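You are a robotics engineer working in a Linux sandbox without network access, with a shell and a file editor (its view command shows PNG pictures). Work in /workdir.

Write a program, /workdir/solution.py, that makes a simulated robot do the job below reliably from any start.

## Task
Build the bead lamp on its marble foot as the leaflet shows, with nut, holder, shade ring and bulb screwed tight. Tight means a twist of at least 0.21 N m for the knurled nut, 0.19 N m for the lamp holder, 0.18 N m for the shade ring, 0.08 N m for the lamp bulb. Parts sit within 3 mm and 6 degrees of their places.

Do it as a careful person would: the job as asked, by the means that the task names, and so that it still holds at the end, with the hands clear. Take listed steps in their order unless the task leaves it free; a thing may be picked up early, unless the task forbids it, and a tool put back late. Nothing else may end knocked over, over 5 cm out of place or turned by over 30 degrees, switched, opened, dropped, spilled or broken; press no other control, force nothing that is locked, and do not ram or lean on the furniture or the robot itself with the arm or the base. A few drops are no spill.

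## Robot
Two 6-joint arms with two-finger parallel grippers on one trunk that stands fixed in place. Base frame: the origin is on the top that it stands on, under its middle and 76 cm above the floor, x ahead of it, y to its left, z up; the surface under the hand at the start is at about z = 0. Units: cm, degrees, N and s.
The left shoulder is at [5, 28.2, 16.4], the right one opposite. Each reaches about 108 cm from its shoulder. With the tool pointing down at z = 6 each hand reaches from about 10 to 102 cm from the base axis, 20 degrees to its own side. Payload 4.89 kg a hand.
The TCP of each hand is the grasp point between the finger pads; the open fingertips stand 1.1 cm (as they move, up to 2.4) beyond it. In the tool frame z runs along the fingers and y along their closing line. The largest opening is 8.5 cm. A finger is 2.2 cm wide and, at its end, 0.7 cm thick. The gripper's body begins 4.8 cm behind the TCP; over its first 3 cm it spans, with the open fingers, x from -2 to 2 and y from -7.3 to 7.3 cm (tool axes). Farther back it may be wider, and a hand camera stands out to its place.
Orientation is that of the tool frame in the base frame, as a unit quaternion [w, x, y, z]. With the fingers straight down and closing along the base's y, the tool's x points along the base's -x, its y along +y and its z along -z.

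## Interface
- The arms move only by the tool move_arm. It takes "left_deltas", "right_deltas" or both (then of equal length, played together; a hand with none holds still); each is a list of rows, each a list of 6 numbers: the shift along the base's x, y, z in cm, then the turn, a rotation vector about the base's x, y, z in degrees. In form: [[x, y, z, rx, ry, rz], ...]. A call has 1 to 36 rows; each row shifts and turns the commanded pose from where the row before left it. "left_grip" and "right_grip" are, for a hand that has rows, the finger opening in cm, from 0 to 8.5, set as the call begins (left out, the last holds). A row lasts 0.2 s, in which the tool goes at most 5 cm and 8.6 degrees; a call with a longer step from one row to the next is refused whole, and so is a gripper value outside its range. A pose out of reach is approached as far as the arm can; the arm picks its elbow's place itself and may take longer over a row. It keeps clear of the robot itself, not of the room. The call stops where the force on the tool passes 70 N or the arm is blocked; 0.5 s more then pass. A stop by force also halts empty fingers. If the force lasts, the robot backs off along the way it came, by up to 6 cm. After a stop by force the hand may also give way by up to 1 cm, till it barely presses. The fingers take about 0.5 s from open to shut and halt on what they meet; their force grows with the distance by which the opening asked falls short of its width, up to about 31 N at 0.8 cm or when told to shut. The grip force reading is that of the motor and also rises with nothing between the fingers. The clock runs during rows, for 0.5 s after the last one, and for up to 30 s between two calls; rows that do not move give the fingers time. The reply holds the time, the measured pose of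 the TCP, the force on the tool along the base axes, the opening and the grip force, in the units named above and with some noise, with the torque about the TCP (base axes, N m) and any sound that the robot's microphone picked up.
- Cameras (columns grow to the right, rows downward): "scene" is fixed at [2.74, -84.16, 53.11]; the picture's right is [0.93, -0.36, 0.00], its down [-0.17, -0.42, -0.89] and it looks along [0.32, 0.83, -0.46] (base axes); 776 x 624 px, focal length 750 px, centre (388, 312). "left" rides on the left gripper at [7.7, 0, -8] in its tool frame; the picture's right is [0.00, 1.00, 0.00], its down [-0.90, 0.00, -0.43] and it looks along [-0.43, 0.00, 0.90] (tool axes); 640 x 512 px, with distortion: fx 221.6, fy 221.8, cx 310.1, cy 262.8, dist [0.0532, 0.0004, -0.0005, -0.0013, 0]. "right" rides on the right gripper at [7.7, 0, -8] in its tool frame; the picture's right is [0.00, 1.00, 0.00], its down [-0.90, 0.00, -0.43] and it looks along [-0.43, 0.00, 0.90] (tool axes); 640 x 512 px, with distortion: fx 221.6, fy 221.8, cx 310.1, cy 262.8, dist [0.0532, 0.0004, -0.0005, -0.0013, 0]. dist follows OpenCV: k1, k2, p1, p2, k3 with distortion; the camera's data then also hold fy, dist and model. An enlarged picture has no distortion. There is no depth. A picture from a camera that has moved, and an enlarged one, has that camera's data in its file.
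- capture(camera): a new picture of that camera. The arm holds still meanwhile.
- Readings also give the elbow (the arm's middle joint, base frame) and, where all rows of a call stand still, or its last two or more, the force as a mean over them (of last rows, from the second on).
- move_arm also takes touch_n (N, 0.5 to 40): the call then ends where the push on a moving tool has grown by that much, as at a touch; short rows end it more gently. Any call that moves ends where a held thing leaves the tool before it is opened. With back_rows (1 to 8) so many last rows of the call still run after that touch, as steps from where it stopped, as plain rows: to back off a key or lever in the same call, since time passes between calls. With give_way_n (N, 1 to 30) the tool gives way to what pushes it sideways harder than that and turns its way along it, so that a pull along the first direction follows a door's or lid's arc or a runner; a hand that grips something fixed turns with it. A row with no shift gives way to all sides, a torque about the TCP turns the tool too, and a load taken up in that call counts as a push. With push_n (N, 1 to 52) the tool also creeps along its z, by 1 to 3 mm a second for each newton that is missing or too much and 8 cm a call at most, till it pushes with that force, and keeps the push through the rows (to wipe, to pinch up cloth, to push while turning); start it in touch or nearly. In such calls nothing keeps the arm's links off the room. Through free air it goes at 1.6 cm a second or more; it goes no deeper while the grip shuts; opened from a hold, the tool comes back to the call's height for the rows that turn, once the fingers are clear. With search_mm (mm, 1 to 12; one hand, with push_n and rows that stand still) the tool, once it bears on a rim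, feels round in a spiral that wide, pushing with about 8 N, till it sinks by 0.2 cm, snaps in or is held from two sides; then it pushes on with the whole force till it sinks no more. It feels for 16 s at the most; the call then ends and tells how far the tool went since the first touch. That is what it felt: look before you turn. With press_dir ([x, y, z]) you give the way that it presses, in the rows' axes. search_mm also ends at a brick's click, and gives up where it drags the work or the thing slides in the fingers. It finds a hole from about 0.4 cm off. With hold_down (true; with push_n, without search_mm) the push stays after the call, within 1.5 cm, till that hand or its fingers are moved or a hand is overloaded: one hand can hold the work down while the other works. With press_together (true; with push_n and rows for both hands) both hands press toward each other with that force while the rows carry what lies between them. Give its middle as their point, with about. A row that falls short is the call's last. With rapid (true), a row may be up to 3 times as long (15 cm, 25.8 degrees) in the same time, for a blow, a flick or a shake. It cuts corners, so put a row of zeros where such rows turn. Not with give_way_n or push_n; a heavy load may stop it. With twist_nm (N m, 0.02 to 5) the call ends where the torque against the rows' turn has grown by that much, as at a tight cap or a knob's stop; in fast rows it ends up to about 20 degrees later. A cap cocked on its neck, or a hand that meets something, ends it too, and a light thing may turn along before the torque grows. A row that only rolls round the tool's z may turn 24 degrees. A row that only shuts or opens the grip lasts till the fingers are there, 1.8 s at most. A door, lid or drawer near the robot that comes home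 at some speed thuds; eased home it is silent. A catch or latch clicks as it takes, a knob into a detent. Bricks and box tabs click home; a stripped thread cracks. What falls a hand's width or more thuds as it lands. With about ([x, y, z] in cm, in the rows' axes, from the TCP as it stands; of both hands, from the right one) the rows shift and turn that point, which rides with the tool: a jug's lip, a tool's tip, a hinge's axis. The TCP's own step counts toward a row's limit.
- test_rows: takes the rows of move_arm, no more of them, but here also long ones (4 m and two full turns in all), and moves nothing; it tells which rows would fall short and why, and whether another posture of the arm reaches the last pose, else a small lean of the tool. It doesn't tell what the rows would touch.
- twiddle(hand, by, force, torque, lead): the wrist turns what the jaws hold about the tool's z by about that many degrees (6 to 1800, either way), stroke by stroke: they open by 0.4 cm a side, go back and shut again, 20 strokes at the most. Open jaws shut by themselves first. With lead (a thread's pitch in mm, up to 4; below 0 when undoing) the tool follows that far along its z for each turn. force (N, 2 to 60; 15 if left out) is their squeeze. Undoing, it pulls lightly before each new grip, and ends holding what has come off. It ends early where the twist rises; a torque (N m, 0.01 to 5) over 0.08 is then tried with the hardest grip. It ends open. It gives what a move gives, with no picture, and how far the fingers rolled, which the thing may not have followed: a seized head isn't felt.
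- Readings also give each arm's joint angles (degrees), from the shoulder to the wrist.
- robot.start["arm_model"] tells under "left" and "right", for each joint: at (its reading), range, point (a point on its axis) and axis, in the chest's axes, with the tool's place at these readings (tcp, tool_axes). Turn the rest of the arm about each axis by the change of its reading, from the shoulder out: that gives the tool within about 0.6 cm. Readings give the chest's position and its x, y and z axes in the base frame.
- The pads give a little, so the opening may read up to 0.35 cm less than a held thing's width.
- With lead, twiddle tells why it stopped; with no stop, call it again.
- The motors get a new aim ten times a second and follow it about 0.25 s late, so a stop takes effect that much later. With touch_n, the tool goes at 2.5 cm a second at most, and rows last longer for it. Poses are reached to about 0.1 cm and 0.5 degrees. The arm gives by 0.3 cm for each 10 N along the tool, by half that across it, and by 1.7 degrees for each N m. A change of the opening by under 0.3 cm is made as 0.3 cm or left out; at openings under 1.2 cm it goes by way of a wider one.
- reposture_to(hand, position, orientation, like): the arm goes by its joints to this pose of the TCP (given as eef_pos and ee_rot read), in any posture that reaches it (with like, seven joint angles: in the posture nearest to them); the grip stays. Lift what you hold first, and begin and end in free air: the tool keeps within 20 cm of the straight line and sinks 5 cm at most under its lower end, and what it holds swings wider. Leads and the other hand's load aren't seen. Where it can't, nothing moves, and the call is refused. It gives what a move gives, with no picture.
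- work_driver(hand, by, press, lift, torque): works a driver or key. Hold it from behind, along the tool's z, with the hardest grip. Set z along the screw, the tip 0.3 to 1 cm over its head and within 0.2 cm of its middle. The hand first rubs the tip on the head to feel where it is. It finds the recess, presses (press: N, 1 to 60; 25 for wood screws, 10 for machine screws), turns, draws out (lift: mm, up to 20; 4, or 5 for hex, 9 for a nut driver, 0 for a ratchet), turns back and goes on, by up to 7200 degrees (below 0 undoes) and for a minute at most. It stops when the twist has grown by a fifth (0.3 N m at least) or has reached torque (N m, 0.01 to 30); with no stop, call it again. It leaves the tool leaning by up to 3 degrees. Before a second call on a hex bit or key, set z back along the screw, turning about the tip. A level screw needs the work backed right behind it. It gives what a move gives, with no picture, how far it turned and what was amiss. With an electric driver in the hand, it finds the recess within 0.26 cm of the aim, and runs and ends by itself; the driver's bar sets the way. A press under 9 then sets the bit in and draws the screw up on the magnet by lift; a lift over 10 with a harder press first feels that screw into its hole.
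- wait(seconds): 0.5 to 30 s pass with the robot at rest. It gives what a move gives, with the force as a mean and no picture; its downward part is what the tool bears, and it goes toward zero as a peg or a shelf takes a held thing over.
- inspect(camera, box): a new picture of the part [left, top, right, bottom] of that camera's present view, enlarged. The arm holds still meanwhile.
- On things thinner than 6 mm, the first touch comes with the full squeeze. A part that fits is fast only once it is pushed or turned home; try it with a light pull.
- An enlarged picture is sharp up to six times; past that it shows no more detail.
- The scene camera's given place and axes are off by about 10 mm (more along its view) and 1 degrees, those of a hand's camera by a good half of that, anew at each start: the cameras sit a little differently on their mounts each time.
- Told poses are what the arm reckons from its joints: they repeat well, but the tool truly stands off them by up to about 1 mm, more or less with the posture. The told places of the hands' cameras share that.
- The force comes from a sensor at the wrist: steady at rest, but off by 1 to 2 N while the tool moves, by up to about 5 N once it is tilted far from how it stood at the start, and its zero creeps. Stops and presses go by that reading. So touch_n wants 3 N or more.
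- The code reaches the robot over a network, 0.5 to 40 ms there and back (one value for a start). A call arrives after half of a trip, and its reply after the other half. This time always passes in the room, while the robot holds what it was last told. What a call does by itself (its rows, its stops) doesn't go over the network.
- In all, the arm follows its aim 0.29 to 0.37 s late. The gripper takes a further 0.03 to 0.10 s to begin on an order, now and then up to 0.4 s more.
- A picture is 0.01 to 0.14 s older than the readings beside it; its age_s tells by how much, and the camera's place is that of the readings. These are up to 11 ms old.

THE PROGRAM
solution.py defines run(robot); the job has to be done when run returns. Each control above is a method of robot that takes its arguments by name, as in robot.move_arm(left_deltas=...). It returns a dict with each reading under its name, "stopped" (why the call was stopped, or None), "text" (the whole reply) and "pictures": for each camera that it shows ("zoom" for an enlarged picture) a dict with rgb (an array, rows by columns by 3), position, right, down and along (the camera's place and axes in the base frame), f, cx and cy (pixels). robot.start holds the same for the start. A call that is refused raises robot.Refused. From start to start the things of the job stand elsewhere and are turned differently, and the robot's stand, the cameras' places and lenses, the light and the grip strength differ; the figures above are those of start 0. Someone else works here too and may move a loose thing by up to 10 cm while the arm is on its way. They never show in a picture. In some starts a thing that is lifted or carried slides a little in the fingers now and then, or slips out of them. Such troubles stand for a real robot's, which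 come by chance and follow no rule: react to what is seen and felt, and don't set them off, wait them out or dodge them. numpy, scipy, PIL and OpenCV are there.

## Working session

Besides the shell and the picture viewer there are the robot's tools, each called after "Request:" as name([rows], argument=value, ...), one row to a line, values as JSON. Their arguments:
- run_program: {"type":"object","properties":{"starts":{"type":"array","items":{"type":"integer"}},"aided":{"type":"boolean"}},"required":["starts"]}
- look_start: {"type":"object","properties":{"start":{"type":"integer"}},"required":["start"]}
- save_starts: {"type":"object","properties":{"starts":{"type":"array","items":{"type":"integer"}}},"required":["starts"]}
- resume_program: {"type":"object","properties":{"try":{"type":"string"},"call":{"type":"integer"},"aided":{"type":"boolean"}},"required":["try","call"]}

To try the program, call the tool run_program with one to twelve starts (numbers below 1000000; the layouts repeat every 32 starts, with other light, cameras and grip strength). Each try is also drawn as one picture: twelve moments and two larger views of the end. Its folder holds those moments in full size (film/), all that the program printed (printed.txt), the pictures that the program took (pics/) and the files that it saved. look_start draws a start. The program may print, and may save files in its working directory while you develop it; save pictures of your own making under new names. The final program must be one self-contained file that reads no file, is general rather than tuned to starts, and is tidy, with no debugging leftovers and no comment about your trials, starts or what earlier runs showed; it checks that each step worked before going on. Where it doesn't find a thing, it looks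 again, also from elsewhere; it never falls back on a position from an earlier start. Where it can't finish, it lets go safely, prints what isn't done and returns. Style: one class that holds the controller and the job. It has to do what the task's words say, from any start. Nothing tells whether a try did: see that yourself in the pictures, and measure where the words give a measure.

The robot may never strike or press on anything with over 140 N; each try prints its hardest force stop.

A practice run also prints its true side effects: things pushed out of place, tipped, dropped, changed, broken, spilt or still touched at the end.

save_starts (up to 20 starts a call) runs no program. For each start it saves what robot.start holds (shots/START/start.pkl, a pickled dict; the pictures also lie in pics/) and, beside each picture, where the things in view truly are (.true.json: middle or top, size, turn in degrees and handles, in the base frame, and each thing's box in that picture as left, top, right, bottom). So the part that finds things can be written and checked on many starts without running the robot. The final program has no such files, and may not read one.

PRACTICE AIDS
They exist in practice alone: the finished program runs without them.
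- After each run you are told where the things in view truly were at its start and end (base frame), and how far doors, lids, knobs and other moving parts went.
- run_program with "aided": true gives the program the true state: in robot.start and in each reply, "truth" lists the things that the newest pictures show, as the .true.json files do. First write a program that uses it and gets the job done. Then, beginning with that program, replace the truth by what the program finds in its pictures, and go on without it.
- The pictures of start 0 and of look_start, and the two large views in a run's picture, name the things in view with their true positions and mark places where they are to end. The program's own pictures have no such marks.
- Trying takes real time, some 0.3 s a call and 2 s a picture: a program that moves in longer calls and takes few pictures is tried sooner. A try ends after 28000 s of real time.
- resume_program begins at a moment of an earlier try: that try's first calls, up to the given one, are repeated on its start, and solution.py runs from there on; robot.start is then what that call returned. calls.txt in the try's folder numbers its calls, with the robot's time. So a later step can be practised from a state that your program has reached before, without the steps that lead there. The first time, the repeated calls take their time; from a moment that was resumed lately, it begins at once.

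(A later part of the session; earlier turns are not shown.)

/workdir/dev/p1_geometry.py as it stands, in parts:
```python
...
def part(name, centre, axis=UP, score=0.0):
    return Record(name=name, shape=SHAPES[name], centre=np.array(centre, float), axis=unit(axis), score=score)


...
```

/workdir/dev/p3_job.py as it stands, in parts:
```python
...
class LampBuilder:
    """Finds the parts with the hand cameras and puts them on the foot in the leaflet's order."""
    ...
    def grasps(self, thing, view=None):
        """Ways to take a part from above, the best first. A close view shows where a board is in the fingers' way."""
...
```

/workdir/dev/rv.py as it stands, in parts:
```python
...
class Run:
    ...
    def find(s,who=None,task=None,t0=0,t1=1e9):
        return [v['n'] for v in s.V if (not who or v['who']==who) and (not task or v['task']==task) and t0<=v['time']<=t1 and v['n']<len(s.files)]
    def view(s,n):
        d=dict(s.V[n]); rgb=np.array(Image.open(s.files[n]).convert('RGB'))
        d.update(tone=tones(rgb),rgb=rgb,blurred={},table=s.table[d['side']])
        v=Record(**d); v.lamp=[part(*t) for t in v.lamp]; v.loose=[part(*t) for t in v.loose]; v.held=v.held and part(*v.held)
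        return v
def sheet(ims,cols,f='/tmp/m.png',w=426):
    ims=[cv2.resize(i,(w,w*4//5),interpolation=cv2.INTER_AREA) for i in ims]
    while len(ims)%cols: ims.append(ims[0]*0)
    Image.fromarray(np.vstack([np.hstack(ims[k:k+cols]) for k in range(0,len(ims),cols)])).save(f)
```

```bash
cd /workdir; grep -a -B4 -A10 -m1 "stops so far" runs/037_start236/printed.txt | cut -c1-500; echo ------; sed -n 1,92p runs/037_start249/printed.txt | cut -c1-230; ls runs/037_start236; grep -n "" runs/037_start236/calls.txt | sed -n 495,512p | cut -c1-300
```

```text
[190|498] spot [<oak bead [32.  -3.   4.2] t0.0 s0.00>] -> <oak bead [32.03 -2.98  4.2 ] t0.0 s0.68> 
[192|502] spot [<oak bead [32.  -3.   4.2] t0.0 s0.00>] -> <oak bead [32.01 -2.97  4.2 ] t0.0 s0.75> 
[192|502] in_place [oak bead] -> True <oak bead [32.   -2.98  4.26] t0.1 s0.72> TRUE d[-0.   -0.08  0.06] t0
oak bead: done
[195|507]   act move_arm right [30.57, -1.51, 15.22] F [-0.9, -0.8, 2.2] Mz -0.03 o 3.32 stops so far: 1, the hardest at 70 N stopped in row 9 (right hand): the force on the tool passed its limit at 70 N (the readings are from after the stop); the commanded pose is now the measured one
Setback: stopped in row 9 (right hand): the force on the tool passed its limit at 70 N (the readings are from after the stop); the commanded pose is now the measured one
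[196|512]   act wait right [30.57, -1.5, 15.21] F [-1.0, -0.7, 2.0] Mz -0.02 o 3.32 stops so far: 1, the hardest at 70 N
[206|528] examine [<spacer [26.22 11.48  0.91] t19.8 s0.40>, <[26.24 11.48  3.31] yaw-0 lean0>] -> [<spacer [26.21 11.44  0.95] t20.8 s0.71>, <v>]  TRUE d[ 0.01 -0.06  0.05] t22
[212|540] close_on [<spacer [26.21 11.44  0.95] t20.8 s0.71>, <[26.24 11.44  3.31] yaw-0 lean0>] -> True right o2.27 <spacer [0.08 0.   2.33] t20.9 s0.71>
INJECTED drop of spacer [27.29  8.74  6.87]
Setback: injected
[250|606] look_again [<spacer [26.42  8.74  0.45] t0.0 s0.78>] -> None <spacer [26.42  8.76  0.54] t1.8 s0.79> TRUE d[ 0.02 -0.06 -0.05] t0
[255|614] look_again [<spacer [21.62 -1.58  1.25] t0.0 s0.81>] -> None <spacer [21.54 -1.58  1.29] t8.5 s0.74> TRUE d[ 0.02  0.02 -0.05] t0
[255|616] survey [spacer] -> None ring(23,-15 t1 s0.79) spacer(26,9 t0 s0.78) shade(37,-35 t0 s0.77) bulb stand(31,-14 t1 s0.74) spacer(22,-2 t0 s0.81) red bead(25,20 t1 s0.64) dish(24,-33 t7 s0.64) nut(22,29 t19 s0.63) holder(21,13 t0 s0.62) lid(38,-23 t1 s0.61) bulb(29,-17 t69 s0.55) teal bead(22,5 t1 s0.52)
[262|627] examine [<spacer [21.62 -1.58  1.25] t0.0 s0.40>, <[21.62 -1.58  3.34] yaw-45 lean0>] -> [<spacer [21.64 -1.61  1.25] t0.0 s0.74>, <v>]  TRUE d[ 0.04 -0.01 -0.05] t0
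------
[14|23] find_lamp [] -> None <foot [35.33  0.99  6.55] t0.0 s0.00>
[38|56] calibrate [] -> None left [-0.39 -0.5   0.43  0.17  0.06 -1.38]
[68|102] calibrate [] -> None right [ 0.22  0.08  0.8  -0.17  0.78  0.55]
[76|121] find_lamp [] -> None <foot [34.54  1.25  6.55] t0.0 s0.00>
[84|301] survey [] -> None spacer(24,15 t8 s0.78) ring(24,-11 t2 s0.77) spacer(24,3 t21 s0.73) bulb stand(31,-9 t1 s0.69) red bead(20,25 t27 s0.64) bulb(35,-9 t76 s0.64) holder(27,22 t1 s0.61) shade(38,-29 t3 s0.60) lid(39,-18 t0 
[120|354] examine [<collar [43.86 -5.88  1.21] t21.1 s0.40>, <[43.87 -5.86  3.22] yaw60 lean0>] -> [<collar [44.02 -5.88  1.25] t20.9 s0.74>, <v>]  TRUE d[0.02 0.02 0.05] t21
[128|371] close_on [<collar [44.02 -5.88  1.25] t20.9 s0.74>, <[44.04 -5.86  3.26] yaw60 lean0>] -> True right o4.1 <collar [0.01 0.   2.02] t21.0 s0.74>
INJECTED drop of collar [42.21 -4.42  8.08]
Setback: injected
[162|429] look_again [<collar [42.05 -4.4   0.98] t14.2 s0.55>] -> None <collar [42.04 -4.4   0.91] t12.8 s0.51> TRUE d[-0.05  0.   -0.02] t13
[162|430] survey [collar] -> None spacer(24,15 t8 s0.77) ring(24,-11 t2 s0.76) bulb stand(31,-9 t5 s0.70) spacer(24,3 t21 s0.69) red bead(20,25 t27 s0.63) bulb(35,-9 t76 s0.63) shade(38,-29 t3 s0.60) holder(27,22 t1 s0.60) lid(39,
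[169|444] examine [<collar [42.05 -4.4   0.98] t14.2 s0.40>, <[42.04 -4.38  3.12] yaw-75 lean0>] -> [<collar [42.09 -4.45  1.01] t12.1 s0.75>, <v>]  TRUE d[-0.01 -0.05  0.01] t13
[176|457]   act move_arm right [42.14, -4.37, 3.48] F [0.4, 0.3, 1.6] Mz -0.01 o 0.0 stopped in row 5 (right hand): the held thing left the tool; the commanded pose is now the measured one
[176|457] close_on [<collar [42.09 -4.45  1.01] t12.1 s0.75>, <[42.09 -4.43  3.12] yaw-75 lean0>] -> False right o0.0 None
[184|473] examine [<collar [42.09 -4.45  1.01] t12.1 s0.40>, <[42.09 -4.43  3.12] yaw-75 lean0>] -> [<collar [41.45 -3.92  0.55] t0.0 s0.66>, <v>]  TRUE d[-0.05 -0.02 -0.05] t0
[192|488]   act move_arm right [42.03, -3.93, 2.72] F [0.1, 0.1, 1.4] Mz -0.03 o 5.8 stopped in row 6 (right hand): touch; the commanded pose now lies on the row's line, as far along as the tool got
[192|488] close_on [<collar [41.45 -3.92  0.55] t0.0 s0.66>, <[42.05 -3.92  2.35] yaw-0 lean0>] -> False right o5.8 None
[203|515] examine [<collar [41.45 -3.92  0.55] t0.0 s0.40>, <[41.45 -3.92  2.35] yaw120 lean0>] -> [<collar [41.44 -3.86  0.55] t0.0 s0.75>, <v>]  TRUE d[-0.06  0.04 -0.05] t0
[208|528]   act move_arm right [41.48, -3.84, 2.7] F [-0.4, -0.5, 1.3] Mz -0.04 o 5.8 stopped in row 6 (right hand): touch; the commanded pose now lies on the row's line, as far along as the tool got
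[208|528] close_on [<collar [41.44 -3.86  0.55] t0.0 s0.75>, <[41.44 -3.86  2.35] yaw120 lean0>] -> False right o5.8 None
[216|551] examine [<collar [41.44 -3.86  0.55] t0.0 s0.40>, <[41.44 -3.86  2.35] yaw150 lean0>] -> [<collar [41.37 -3.83  0.55] t0.0 s0.72>, <v>]  TRUE d[-0.13  0.07 -0.05] t0
[222|565]   act move_arm right [40.96, -3.37, 2.73] F [0.0, -0.3, 1.5] Mz -0.04 o 5.8 stopped in row 6 (right hand): touch; the commanded pose now lies on the row's line, as far along as the tool got
[222|565] close_on [<collar [41.37 -3.83  0.55] t0.0 s0.72>, <[40.94 -3.4   2.35] yaw135 lean0>] -> False right o5.8 None
Setback: the collar could not be picked up
[239|602] examine [<collar [41.37 -3.83  0.55] t0.0 s0.40>, <[41.37 -3.83  2.35] yaw165 lean0>] -> [<collar [41.4  -3.87  0.55] t0.0 s0.74>, <v>]  TRUE d[-0.1   0.03 -0.05] t0
[248|622]   act move_arm right [40.9, -3.55, 2.72] F [-0.4, -0.4, 1.3] Mz -0.02 o 5.8 stopped in row 6 (right hand): touch; the commanded pose now lies on the row's line, as far along as the tool got
[248|622] close_on [<collar [41.4  -3.87  0.55] t0.0 s0.74>, <[40.88 -3.57  2.35] yaw150 lean0>] -> False right o5.8 None
[259|651] examine [<collar [41.4  -3.87  0.55] t0.0 s0.40>, <[41.4  -3.87  2.35] yaw-0 lean0>] -> [<collar [41.51 -3.88  0.55] t0.0 s0.63>, <v>]  TRUE d[ 0.01  0.02 -0.05] t0
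[268|667]   act move_arm right [42.07, -3.91, 2.72] F [0.5, 0.0, 0.6] Mz -0.01 o 5.8 stopped in row 6 (right hand): touch; the commanded pose now lies on the row's line, as far along as the tool got
[268|667] close_on [<collar [41.51 -3.88  0.55] t0.0 s0.63>, <[42.11 -3.88  2.35] yaw-0 lean0>] -> False right o5.8 None
[278|697] examine [<collar [41.51 -3.88  0.55] t0.0 s0.40>, <[41.51 -3.88  2.35] yaw120 lean0>] -> [<collar [41.4  -3.85  0.55] t0.0 s0.75>, <v>]  TRUE d[-0.1   0.05 -0.05] t0
[286|714]   act move_arm right [41.4, -3.82, 2.71] F [-0.2, 0.0, 1.2] Mz 0.0 o 5.8 stopped in row 6 (right hand): touch; the commanded pose now lies on the row's line, as far along as the tool got
[286|714] close_on [<collar [41.4  -3.85  0.55] t0.0 s0.75>, <[41.4  -3.85  2.35] yaw120 lean0>] -> False right o5.8 None
[294|743] examine [<collar [41.4  -3.85  0.55] t0.0 s0.40>, <[41.4  -3.85  2.35] yaw165 lean0>] -> [<collar [41.44 -3.89  0.55] t0.0 s0.69>, <v>]  TRUE d[-0.06  0.01 -0.05] t0
[301|755]   act move_arm right [41.84, -4.29, 2.71] F [0.1, -0.5, 1.5] Mz -0.04 o 5.8 stopped in row 6 (right hand): touch; the commanded pose now lies on the row's line, as far along as the tool got
[301|755] close_on [<collar [41.44 -3.89  0.55] t0.0 s0.69>, <[41.86 -4.32  2.35] yaw135 lean0>] -> False right o5.8 None
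Setback: the collar could not be picked up
[317|791] examine [<collar [41.44 -3.89  0.55] t0.0 s0.40>, <[41.44 -3.89  2.35] yaw165 lean0>] -> [<collar [41.35 -3.87  0.55] t0.0 s0.71>, <v>]  TRUE d[-0.15  0.03 -0.05] t0
[323|802]   act move_arm right [41.35, -3.85, 2.71] F [-0.1, -0.6, 1.1] Mz 0.0 o 5.8 stopped in row 6 (right hand): touch; the commanded pose now lies on the row's line, as far along as the tool got
[323|802] close_on [<collar [41.35 -3.87  0.55] t0.0 s0.71>, <[41.35 -3.87  2.35] yaw165 lean0>] -> False right o5.8 None
[335|834] examine [<collar [41.35 -3.87  0.55] t0.0 s0.40>, <[41.35 -3.87  2.35] yaw-0 lean0>] -> [<collar [41.53 -3.88  0.55] t0.0 s0.61>, <v>]  TRUE d[ 0.03  0.02 -0.05] t0
[343|851]   act move_arm right [41.74, -4.45, 2.71] F [-0.4, -0.5, 1.0] Mz -0.01 o 5.8 stopped in row 6 (right hand): touch; the commanded pose now lies on the row's line, as far along as the tool got
[343|851] close_on [<collar [41.53 -3.88  0.55] t0.0 s0.61>, <[41.68 -4.46  2.35] yaw-75 lean0>] -> False right o5.8 None
[352|878] examine [<collar [41.53 -3.88  0.55] t0.0 s0.40>, <[41.53 -3.88  2.35] yaw-0 lean0>] -> [<collar [41.45 -3.89  0.55] t0.0 s0.61>, <v>]  TRUE d[-0.05  0.01 -0.05] t0
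[358|896]   act move_arm right [42.05, -3.91, 2.73] F [0.0, -0.4, 0.4] Mz -0.01 o 5.8 stopped in row 6 (right hand): touch; the commanded pose now lies on the row's line, as far along as the tool got
[358|896] close_on [<collar [41.45 -3.89  0.55] t0.0 s0.61>, <[42.05 -3.89  2.35] yaw-0 lean0>] -> False right o5.8 None
[367|919] examine [<collar [41.45 -3.89  0.55] t0.0 s0.40>, <[42.16 -4.3   2.6 ] yaw-30 lean22>] -> [<collar [41.47 -3.93  0.55] t0.0 s0.75>, <v>]  TRUE d[-0.03 -0.03 -0.05] t0
[373|935]   act move_arm right [42.2, -4.33, 2.97] F [0.2, -1.3, 1.1] Mz -0.13 o 5.8 stopped in row 5 (right hand): touch; the commanded pose now lies on the row's line, as far along as the tool got
[373|935] close_on [<collar [41.47 -3.93  0.55] t0.0 s0.75>, <[42.18 -4.34  2.6 ] yaw-30 lean22>] -> False right o5.8 None
Setback: the collar could not be picked up
[392|981] examine [<collar [41.47 -3.93  0.55] t0.0 s0.40>, <[41.47 -3.93  2.35] yaw120 lean0>] -> [<collar [41.44 -3.86  0.55] t0.0 s0.75>, <v>]  TRUE d[-0.06  0.04 -0.05] t0
[398|994]   act move_arm right [41.45, -3.87, 2.72] F [0.3, -0.5, 0.9] Mz -0.02 o 5.8 stopped in row 6 (right hand): touch; the commanded pose now lies on the row's line, as far along as the tool got
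[398|994] close_on [<collar [41.44 -3.86  0.55] t0.0 s0.75>, <[41.44 -3.86  2.35] yaw120 lean0>] -> False right o5.8 None
[409|1026] examine [<collar [41.44 -3.86  0.55] t0.0 s0.40>, <[41.44 -3.86  2.35] yaw-0 lean0>] -> [<collar [41.51 -3.88  0.55] t0.0 s0.61>, <v>]  TRUE d[ 0.01  0.02 -0.05] t0
[417|1043]   act move_arm right [42.29, -5.07, 2.99] F [0.0, -1.3, 1.0] Mz -0.06 o 5.8 stopped in row 6 (right hand): touch; the commanded pose now lies on the row's line, as far along as the tool got
[417|1043] close_on [<collar [41.51 -3.88  0.55] t0.0 s0.61>, <[42.2  -5.07  2.38] yaw-60 lean22>] -> False right o5.8 None
[425|1071] examine [<collar [41.51 -3.88  0.55] t0.0 s0.40>, <[41.51 -3.88  2.35] yaw-0 lean0>] -> [<collar [41.47 -3.89  0.55] t0.0 s0.61>, <v>]  TRUE d[-0.03  0.01 -0.05] t0
[431|1084]   act move_arm right [41.48, -3.82, 2.69] F [0.1, 0.0, 0.8] Mz 0.0 o 5.8 stopped in row 6 (right hand): touch; the commanded pose now lies on the row's line, as far along as the tool got
[431|1084] close_on [<collar [41.47 -3.89  0.55] t0.0 s0.61>, <[41.47 -3.89  2.35] yaw-0 lean0>] -> False right o5.8 None
[439|1111] examine [<collar [41.47 -3.89  0.55] t0.0 s0.40>, <[42.19 -4.3   2.6 ] yaw-30 lean22>] -> [<collar [41.46 -3.9   0.55] t0.0 s0.74>, <v>]  TRUE d[-0.04 -0.   -0.05] t0
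[445|1124]   act move_arm right [42.63, -4.61, 3.0] F [0.3, -1.2, 0.6] Mz -0.11 o 5.8 stopped in row 6 (right hand): touch; the commanded pose now lies on the row's line, as far along as the tool got
[445|1124] close_on [<collar [41.46 -3.9   0.55] t0.0 s0.74>, <[42.66 -4.59  2.38] yaw-30 lean22>] -> False right o5.8 None
Setback: the collar could not be picked up
[463|1165] examine [<collar [41.46 -3.9   0.55] t0.0 s0.40>, <[40.64 -3.9   2.6 ] yaw-0 lean22>] -> [<collar [41.47 -3.91  0.55] t0.0 s0.68>, <v>]  TRUE d[-0.03 -0.01 -0.05] t0
[471|1179]   act move_arm right [41.84, -5.22, 2.99] F [-0.3, -1.2, 1.2] Mz -0.05 o 5.8 stopped in row 6 (right hand): touch; the commanded pose now lies on the row's line, as far along as the tool got
[471|1179] close_on [<collar [41.47 -3.91  0.55] t0.0 s0.68>, <[41.83 -5.25  2.38] yaw-75 lean22>] -> False right o5.8 None
[480|1204] examine [<collar [41.47 -3.91  0.55] t0.0 s0.40>, <[40.65 -3.91  2.6 ] yaw-0 lean22>] -> [<collar [41.49 -3.9   0.55] t0.0 s0.68>, <v>]  TRUE d[-0.01  0.   -0.05] t0
[490|1221]   act move_arm right [42.04, -3.73, 2.71] F [-0.3, -0.5, 0.9] Mz -0.01 o 5.8 stopped in row 6 (right hand): touch; the commanded pose now lies on the row's line, as far along as the tool got
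[490|1221] close_on [<collar [41.49 -3.9   0.55] t0.0 s0.68>, <[42.07 -3.74  2.35] yaw15 lean0>] -> False right o5.8 None
[497|1245] examine [<collar [41.49 -3.9   0.55] t0.0 s0.40>, <[40.66 -3.9   2.6 ] yaw-0 lean22>] -> [<collar [41.48 -3.9   0.55] t0.0 s0.68>, <v>]  TRUE d[-0.02  0.   -0.05] t0
[504|1261]   act move_arm right [42.81, -4.24, 2.99] F [-0.1, -1.3, 1.0] Mz -0.17 o 5.8 stopped in row 6 (right hand): touch; the commanded pose now lies on the row's line, as far along as the tool got
[504|1261] close_on [<collar [41.48 -3.9   0.55] t0.0 s0.68>, <[42.81 -4.26  2.38] yaw-15 lean22>] -> False right o5.8 None
[513|1286] examine [<collar [41.48 -3.9   0.55] t0.0 s0.40>, <[40.65 -3.9   2.6 ] yaw-0 lean22>] -> [<collar [41.5  -3.88  0.55] t0.0 s0.69>, <v>]  TRUE d[-0.    0.02 -0.05] t0
[526|1309]   act move_arm right [41.04, -3.58, 2.73] F [-0.1, -0.6, 1.1] Mz 0.0 o 5.8 stopped in row 6 (right hand): touch; the commanded pose now lies on the row's line, as far along as the tool got
[526|1309] close_on [<collar [41.5  -3.88  0.55] t0.0 s0.69>, <[40.98 -3.58  2.35] yaw150 lean0>] -> False right o5.8 None
Setback: the collar could not be picked up
[547|1352] examine [<collar [41.5  -3.88  0.55] t0.0 s0.40>, <[41.28 -3.09  2.6 ] yaw-75 lean22>] -> [<collar [41.43 -3.97  0.55] t0.0 s0.73>, <v>]  TRUE d[-0.07 -0.07 -0.05] t0
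[555|1365]   act move_arm right [40.65, -3.91, 3.0] F [0.2, 0.7, 1.3] Mz 0.0 o 5.8 stopped in row 5 (right hand): touch; the commanded pose now lies on the row's line, as far along as the tool got
[555|1365] close_on [<collar [41.43 -3.97  0.55] t0.0 s0.73>, <[40.61 -3.97  2.6 ] yaw-0 lean22>] -> False right o5.8 None
[564|1387] examine [<collar [41.43 -3.97  0.55] t0.0 s0.40>, <[41.43 -3.97  2.35] yaw-75 lean0>] -> [<collar [41.44 -3.94  0.55] t0.0 s0.65>, <v>]  TRUE d[-0.06 -0.04 -0.05] t0
[573|1403] close_on [<collar [41.44 -3.94  0.55] t0.0 s0.65>, <[41.44 -5.32  2.38] yaw-90 lean22>] -> True right o4.07 <collar [0.54 0.   2.32] t22.1 s0.65>
[590|1438] set_down [] -> None 
[594|1448] examine [<collar [37.56 15.29  0.55] t0.0 s0.40>, <[37.56 15.29  2.35] yaw-0 lean0>] -> [<collar [37.55 15.27  0.55] t0.0 s0.65>, <v>]  TRUE d[ 0.05 -0.13 -0.05] t0
[602|1462] close_on [<collar [37.55 15.27  0.55] t0.0 s0.65>, <[37.55 15.27  2.35] yaw-0 lean0>] -> True right o4.1 <collar [0.04 0.   1.87] t0.0 s0.65>
[607|1477] sight_load [False] -> <collar [-0.06 -0.04  1.87] t0.0 s0.63>  TRUE d[ 0.08 -0.05 -0.01] t0
[607|1478] spot [<foot [34.54  1.25  6.55] t0.0 s0.00>] -> <foot [34.54  1.24  6.55] t0.0 s0.56> 
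[607|1478] sight_guide [collar] -> True [34.56  1.23] TRUE d[-0.04 -0.07 -0.05] t0
[618|1504] slip_on [collar] -> True 6.18
[624|1512] spot [<collar [34.56  1.23  2.35] t0.0 s0.00>] -> <collar [34.5   1.29  2.35] t0.0 s0.74> 
[626|1517] spot [<collar [34.56  1.23  2.35] t0.0 s0.00>] -> <collar [34.46  1.29  2.35] t0.0 s0.74> 
[626|1517] in_place [collar] -> True <collar [34.45  1.28  2.4 ] t2.3 s0.74> TRUE d[-0.05 -0.02  0.  ] t0
collar: done
calls.txt
film
film.png
pics
printed.txt
solution.py
views.pkl
495:495 657.9 s move_arm
496:496 657.9 s inspect
497:497 658.0 s test_rows
498:498 660.3 s move_arm
499:499 660.3 s inspect
500:500 660.9 s test_rows
501:501 661.0 s test_rows
502:502 662.1 s move_arm
503:503 663.8 s move_arm
504:504 665.5 s move_arm
505:505 667.4 s move_arm
506:506 669.1 s move_arm
507:507 669.1 s test_rows
508:508 673.0 s move_arm
509:509 673.0 s inspect
510:510 673.5 s inspect
511:511 675.8 s reposture_to
512:512 679.5 s move_arm
```

```bash
cd /workdir/dev; diff p3_job.py p3_job_037.py 2>/dev/null | head; ls *037*; grep -n "route(\|travel(.*grip\|go(.*grip" p3_job.py; grep -n "^BOARD\|^MARBLE" p1_geometry.py p2_vision.py; grep -n "'collar'" p1_geometry.py p2_vision.py
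```

```text
p1_037.py
p2_037.py
p3_037.py
314:    def route(self, goal, *beyond, ignore=None):
337:        way = self.route(goal)
375:                way = self.route(pose(foot + offset + lift * UP, axes))
377:                    self.go(*way, grip=8.5)
389:            way = self.route(pose((x, y, 34), downward(0)))
551:            if self.route(shifted(best, -8 * best.axes[:, 2]), best, shifted(best, 8 * UP)):
562:            way = self.clearance([aside], 8.5)[0] > 1.5 and self.route(aside, over)
564:                self.go(*way, step=4.5, grip=grasp.opening)
567:        self.travel(over, grip=grasp.opening)
629:            if self.route(over, start, end, away):
630:                self.travel(over, grip=0)
639:        self.travel(shifted(grasp, 8 * UP), grip=grasp.opening)
675:        self.go(shifted(grasp, 10 * UP), hand='right', grip=shape.grip + 2.4)
720:                     if self.route(shifted(goal, 4 * UP), goal, shifted(goal, 8 * UP))), None)
905:        self.go(*self.steadying[1::-1], shifted(touch, 0.5 * UP), hand='left', grip=0)
954:            self.travel(pose(at_height(self.lamp[0].centre, self.safe_height()), downward(0)), grip=shape.grip + 1.5)
p1_geometry.py:12:BOARD = 0.8
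p1_geometry.py:13:MARBLE = 1.8
p1_geometry.py:98:    'collar': turned([(0.55, 0), (2.1, 0), (2.1, 0.8), (1.3, 1.02), (0.55, 1.1)], 'brass'),
```

```bash
cd /workdir/dev; cat p1_geometry.py
```

```text
"""Builds the bead lamp on its marble foot. Units are cm, degrees, N and N m, in the base frame."""
from itertools import product
from types import SimpleNamespace as Record

import cv2
import numpy as np
from numpy.lib.stride_tricks import sliding_window_view
from scipy.optimize import least_squares
from scipy.spatial.transform import Rotation

X, Y, UP = np.eye(3)
BOARD = 0.8
MARBLE = 1.8


# ---------------------------------------------------------------- geometry

def unit(v):
    v = np.asarray(v, float)
    return v / (np.linalg.norm(v, axis=-1, keepdims=True) + 1e-12)


def level(azimuth):
    """The level unit vector at this azimuth."""
    return np.array([np.cos(np.radians(azimuth)), np.sin(np.radians(azimuth)), 0.0])


def turn(axis, degrees):
    return Rotation.from_rotvec(unit(axis) * np.radians(degrees)).as_matrix()


def angle(a, b):
    return float(np.degrees(np.arccos(np.clip(unit(a) @ unit(b), -1, 1))))


def swing(a, b):
    """The smallest rotation that takes direction a to direction b."""
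    normal = np.cross(a, b)
    return turn(normal if np.linalg.norm(normal) > 1e-9 else np.cross(a, [0.6, 0.8, 0.0]), angle(a, b))


def downward(yaw):
    """Tool axes with the fingers straight down; at yaw 0 the camera is on the robot's side."""
    return turn(UP, yaw) @ np.diag([-1.0, 1.0, -1.0])


def apart(a, b):
    """Distance between two places, seen from above."""
    return float(np.hypot(a[0] - b[0], a[1] - b[1]))


def at_height(place, z):
    return np.array([place[0], place[1], z], float)


# ---------------------------------------------------------------- the parts

def turned(profile, colour, grip=0.0, tips=0.15):
    """A turned part, from its half section as (radius, height) corners, counter-clockwise.

    grip is its width between the fingers, tips the height of the fingertips over its underside.
    """
    corners = np.array(profile, float)
    radius, height = corners.max(axis=0)
    corners[:, 1] -= height / 2
    sides = np.roll(corners, -1, axis=0) - corners
    normals = unit(sides[:, ::-1] * [1, -1])
    before = np.roll(normals, 1, axis=0)
    solid = np.zeros((int(height * 50) + 4, int(radius * 50) + 3), np.uint8)
    cv2.fillPoly(solid, [np.round((corners + [0, height / 2 + 0.02]) * 800).astype(np.int32)], 1, shift=4)
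    return Record(corners=corners, sides=sides, normals=normals, rounded=unit(normals + before),
                  sharp=(normals * before).sum(axis=1) < 0.87, radius=radius, height=height,
                  extent=np.hypot(radius, height / 2), solid=solid > 0, colour=colour, grip=grip or 2 * radius,
                  tips=tips)


def bead(diameter, height, colour):
    """A bead with flat ends, a rounded flank and a chamfered bore."""
    flat = diameter / 4
    arc = np.radians(np.linspace(-90, 90, 15))
    flank = np.c_[flat + flat * np.cos(arc), height / 2 * (1 + np.sin(arc))]
    bore = [(0.65, height), (0.55, height - 0.12), (0.55, 0.12), (0.65, 0)]
    return turned([*flank, *bore], colour)


def pear():
    """The bulb: a screw base, a tapering neck and a round globe."""
    arc = np.radians(np.linspace(-30, 90, 11))
    globe = np.c_[1.6 * np.cos(arc), 4.0 + 1.6 * np.sin(arc)].round(3)
    base = [(0, 0), (0.25, 0), (0.64, 0.35), (0.68, 1.65), (0.78, 1.9), (0.95, 2.45)]
    return turned(base + [*globe], 'white', tips=2.5)


SHAPES = {
    'foot': turned([(0, 0), (5.5, 0), (5.5, 1.5), (5.45, 1.66), (5.33, 1.77), (5.2, 1.8), (0.5, 1.8), (0.5, 13.0),
                    (0.4, 13.1), (0, 13.1)], 'white'),
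    'rod tip': turned([(0, 0), (0.5, 0), (0.5, 2.1), (0.4, 2.2), (0, 2.2)], 'brass'),
    'collar': turned([(0.55, 0), (2.1, 0), (2.1, 0.8), (1.3, 1.02), (0.55, 1.1)], 'brass'),
    'oak bead': bead(5.6, 2.6, 'wood'),
    'spacer': turned([(0.55, 0), (1.195, 0), (1.195, 0.9), (0.64, 0.9), (0.55, 0.78)], 'steel'),
    'teal bead': bead(4.4, 2.2, 'teal'),
    'red bead': bead(3.5, 1.7, 'red'),
    'nut': turned([(0.52, 0), (1.45, 0), (1.45, 1.0), (0.6, 1.0), (0.52, 0.9)], 'brass', tips=0.3),
    'holder': turned([(0, 0), (1.8, 0), (1.8, 1.2), (1.38, 1.2), (1.38, 3.08), (1.27, 3.2), (0.87, 3.2),
                      (0.76, 3.08), (0.76, 1.8), (0, 1.8)], 'black', grip=2.75, tips=1.75),
    'dish': turned([(1.45, 0), (4.15, 0), (4.15, 1.2), (3.92, 1.2), (3.83, 1.1), (3.83, 0.5), (3.6, 0.25),
                    (1.45, 0.25)], 'brass', grip=0.35, tips=0.5),
    'ring': turned([(1.43, 0), (2.0, 0), (2.0, 1.6), (1.52, 1.6), (1.43, 1.5)], 'white', tips=0.6),
    'bulb': pear(),
    'shade': turned([(3.45, 0), (3.76, 0), (3.76, 7.4), (3.45, 7.4)], 'opal', tips=4.2),
    'lid': turned([(0, 0), (3.35, 0), (3.35, 0.6), (4.1, 0.6), (4.1, 1.05), (3.98, 1.2), (0.76, 1.2), (0.76, 2.58),
                   (0.66, 2.7), (0, 2.7)], 'wood', grip=1.56, tips=1.45),
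    'bulb stand': turned([(0.8, 0), (1.25, 0), (1.25, 1.6), (0.8, 1.6)], 'board'),
}


def part(name, centre, axis=UP, score=0.0):
    return Record(name=name, shape=SHAPES[name], centre=np.array(centre, float), axis=unit(axis), score=score)


def lies(thing):
    return thing.axis[2] < (0.7 if thing.name == 'bulb' else 0.5)


def inside(thing, points):
    """Which of the points lie in the thing's material."""
    offset = points - thing.centre
    along = offset @ thing.axis
    radial = np.sqrt(np.maximum((offset * offset).sum(axis=-1) - along * along, 0))
    solid = thing.shape.solid
    rows = np.clip(np.round((along + thing.shape.height / 2) * 50 + 1), 0, solid.shape[0] - 1).astype(int)
    return solid[rows, np.minimum(np.round(radial * 50), solid.shape[1] - 1).astype(int)]


def depth_below(shape, axis):
    """How far the shape's lowest point lies below its centre."""
    return float((shape.corners[:, 0] * np.hypot(axis[0], axis[1]) - shape.corners[:, 1] * axis[2]).max())


def fingertip(opening):
    """How far the fingertips stand beyond the TCP."""
    return float(np.interp(opening, [0, 1.3, 2.5, 4, 5.5, 7, 8.5], [2.38, 2.43, 2.39, 2.23, 2.0, 1.61, 1.08]))


def in_fingers(hand, points):
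    """Which of the points lie in the fingers of a hand, given as place, axes and opening."""
    x, y, z = np.moveaxis((points - hand.place) @ hand.axes, -1, 0)
    behind = fingertip(hand.opening) - z
    out = np.abs(y) - hand.opening / 2
    return (behind > -0.1) & (np.abs(x) < 1.25) & (out > -0.08) & (out < 0.9 + 0.4 * behind)
```

```bash
cd /workdir/dev; cat rv.py | head -50; ls ../runs/037_start249/pics | wc -l; ls ../runs/037_start249/pics | head -60 | tr '\n' ' '
```

```text
from vt import *
import glob
from PIL import Image
exec(open('/workdir/dev/p3_job.py').read())
class Run:
    def __init__(s,name):
        s.d='/workdir/runs/'+name; s.V=pickle.load(open(s.d+'/views.pkl','rb'))
        s.files=sorted(glob.glob(s.d+'/pics/*_zoom.png'),key=lambda f:int(os.path.basename(f).split('_')[0]))
        s.table={}
        for h in SIDE:
            n=[v['n'] for v in s.V if v['who']=='overview' and v['side']==h][:3]
            if n: s.table[h]=np.median(np.concatenate([tones(np.array(Image.open(s.files[k]).convert('RGB')))[::8,::8].reshape(-1,3) for k in n]),axis=0)
    def find(s,who=None,task=None,t0=0,t1=1e9):
        return [v['n'] for v in s.V if (not who or v['who']==who) and (not task or v['task']==task) and t0<=v['time']<=t1 and v['n']<len(s.files)]
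    def view(s,n):
        d=dict(s.V[n]); rgb=np.array(Image.open(s.files[n]).convert('RGB'))
        d.update(tone=tones(rgb),rgb=rgb,blurred={},table=s.table[d['side']])
        v=Record(**d); v.lamp=[part(*t) for t in v.lamp]; v.loose=[part(*t) for t in v.loose]; v.held=v.held and part(*v.held)
        return v
def sheet(ims,cols,f='/tmp/m.png',w=426):
    ims=[cv2.resize(i,(w,w*4//5),interpolation=cv2.INTER_AREA) for i in ims]
    while len(ims)%cols: ims.append(ims[0]*0)
    Image.fromarray(np.vstack([np.hstack(ims[k:k+cols]) for k in range(0,len(ims),cols)])).save(f)
490
000_left.json 000_left.png 000_right.json 000_right.png 000_scene.json 000_scene.png 007_zoom.json 007_zoom.png 010_zoom.json 010_zoom.png 014_zoom.json 014_zoom.png 018_zoom.json 018_zoom.png 021_zoom.json 021_zoom.png 025_zoom.json 025_zoom.png 028_zoom.json 028_zoom.png 032_zoom.json 032_zoom.png 035_zoom.json 035_zoom.png 044_zoom.json 044_zoom.png 047_zoom.json 047_zoom.png 051_zoom.json 051_zoom.png 054_zoom.json 054_zoom.png 058_zoom.json 058_zoom.png 061_zoom.json 061_zoom.png 065_zoom.json 065_zoom.png 068_zoom.json 068_zoom.png 072_zoom.json 072_zoom.png 075_zoom.json 075_zoom.png 079_zoom.json 079_zoom.png 082_zoom.json 082_zoom.png 087_zoom.json 087_zoom.png 090_zoom.json 090_zoom.png 110_zoom.json 110_zoom.png 113_zoom.json 113_zoom.png 116_zoom.json 116_zoom.png 119_zoom.json 119_zoom.png 
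```

```bash
cd /workdir/dev; cat > /tmp/a.py <<'E'
import sys; sys.path.insert(0,'/workdir/dev')
from rv import *
r=Run('037_start249')
n=r.find('examine','collar')
print(n[:12])
sheet([r.view(k).rgb for k in n[:9]],3)
E
python /tmp/a.py
```

```text
[21, 22, 29, 30, 31, 32, 33, 34, 35, 36, 37, 38]
```

View /tmp/m.png

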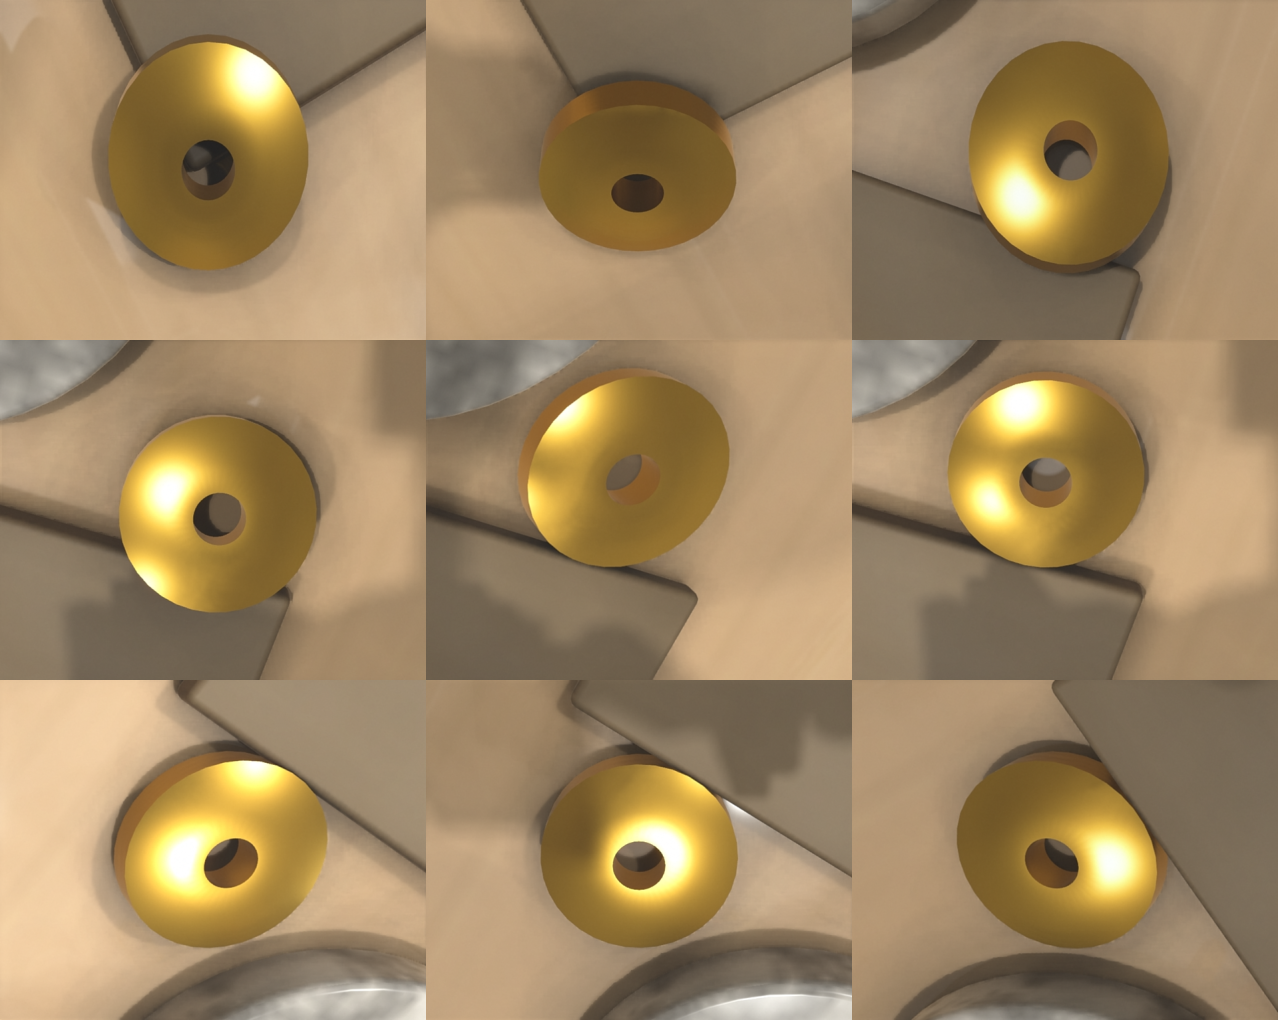

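```bash
cd /workdir/dev; cat > /tmp/a.py <<'E'
import sys; sys.path.insert(0,'/workdir/dev')
from rv import *
r=Run('037_start249')
for n in (32,34,36):
    v=r.view(n)
    b=LampBuilder.__new__(LampBuilder)
    b.hand='right'; b.lamp=v.lamp; b.held=None; b.failed_grasps=[]
    thing=part('collar',(41.5,-3.9,0.55))
    b.loose=[t for t in v.loose if t.name!='collar']+[thing]
    G=b.grasps(thing,v); G0=b.grasps(thing)
    def key(g): return (round(np.degrees(np.arctan2(-g.axes[0,1],g.axes[1,1]))),round(np.degrees(np.arcsin(g.axes[2,0]))),round(g.opening,1))
    c0={key(g):g.cost for g in G0}
    print(n)
    for g in sorted(G,key=key):
        k=key(g)
        if k[1]==0 and k[2]>5.5: print('  ',k,round(c0[k],2),round(g.cost-c0[k],2))
E
python /tmp/a.py
```

```text
32
   (-75, 0, np.float64(5.8)) 3.02 1.06
   (-45, 0, np.float64(5.8)) 4.49 1.81
   (-30, 0, np.float64(5.8)) 4.42 1.97
   (0, 0, np.float64(5.8)) 2.38 1.84
   (105, 0, np.float64(5.8)) 3.67 1.06
   (120, 0, np.float64(5.8)) 1.79 1.74
   (135, 0, np.float64(5.8)) 2.4 1.81
   (150, 0, np.float64(5.8)) 2.88 1.97
   (165, 0, np.float64(5.8)) 3.2 1.77
   (180, 0, np.float64(5.8)) 5.53 1.84
34
   (-75, 0, np.float64(5.8)) 3.02 2.34
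   (-45, 0, np.float64(5.8)) 4.49 1.71
   (-30, 0, np.float64(5.8)) 4.42 2.02
   (0, 0, np.float64(5.8)) 2.38 3.14
   (105, 0, np.float64(5.8)) 3.67 2.34
   (120, 0, np.float64(5.8)) 1.79 0.82
   (135, 0, np.float64(5.8)) 2.4 1.71
   (150, 0, np.float64(5.8)) 2.88 2.02
   (165, 0, np.float64(5.8)) 3.2 1.97
   (180, 0, np.float64(5.8)) 5.53 3.14
36
   (-75, 0, np.float64(5.8)) 3.02 2.36
   (-45, 0, np.float64(5.8)) 4.49 0.9
   (-30, 0, np.float64(5.8)) 4.42 1.24
   (0, 0, np.float64(5.8)) 2.38 2.83
   (105, 0, np.float64(5.8)) 3.67 2.36
   (120, 0, np.float64(5.8)) 1.79 0.92
   (135, 0, np.float64(5.8)) 2.4 0.9
   (150, 0, np.float64(5.8)) 2.88 1.24
   (165, 0, np.float64(5.8)) 3.2 1.39
   (180, 0, np.float64(5.8)) 5.53 2.83
```

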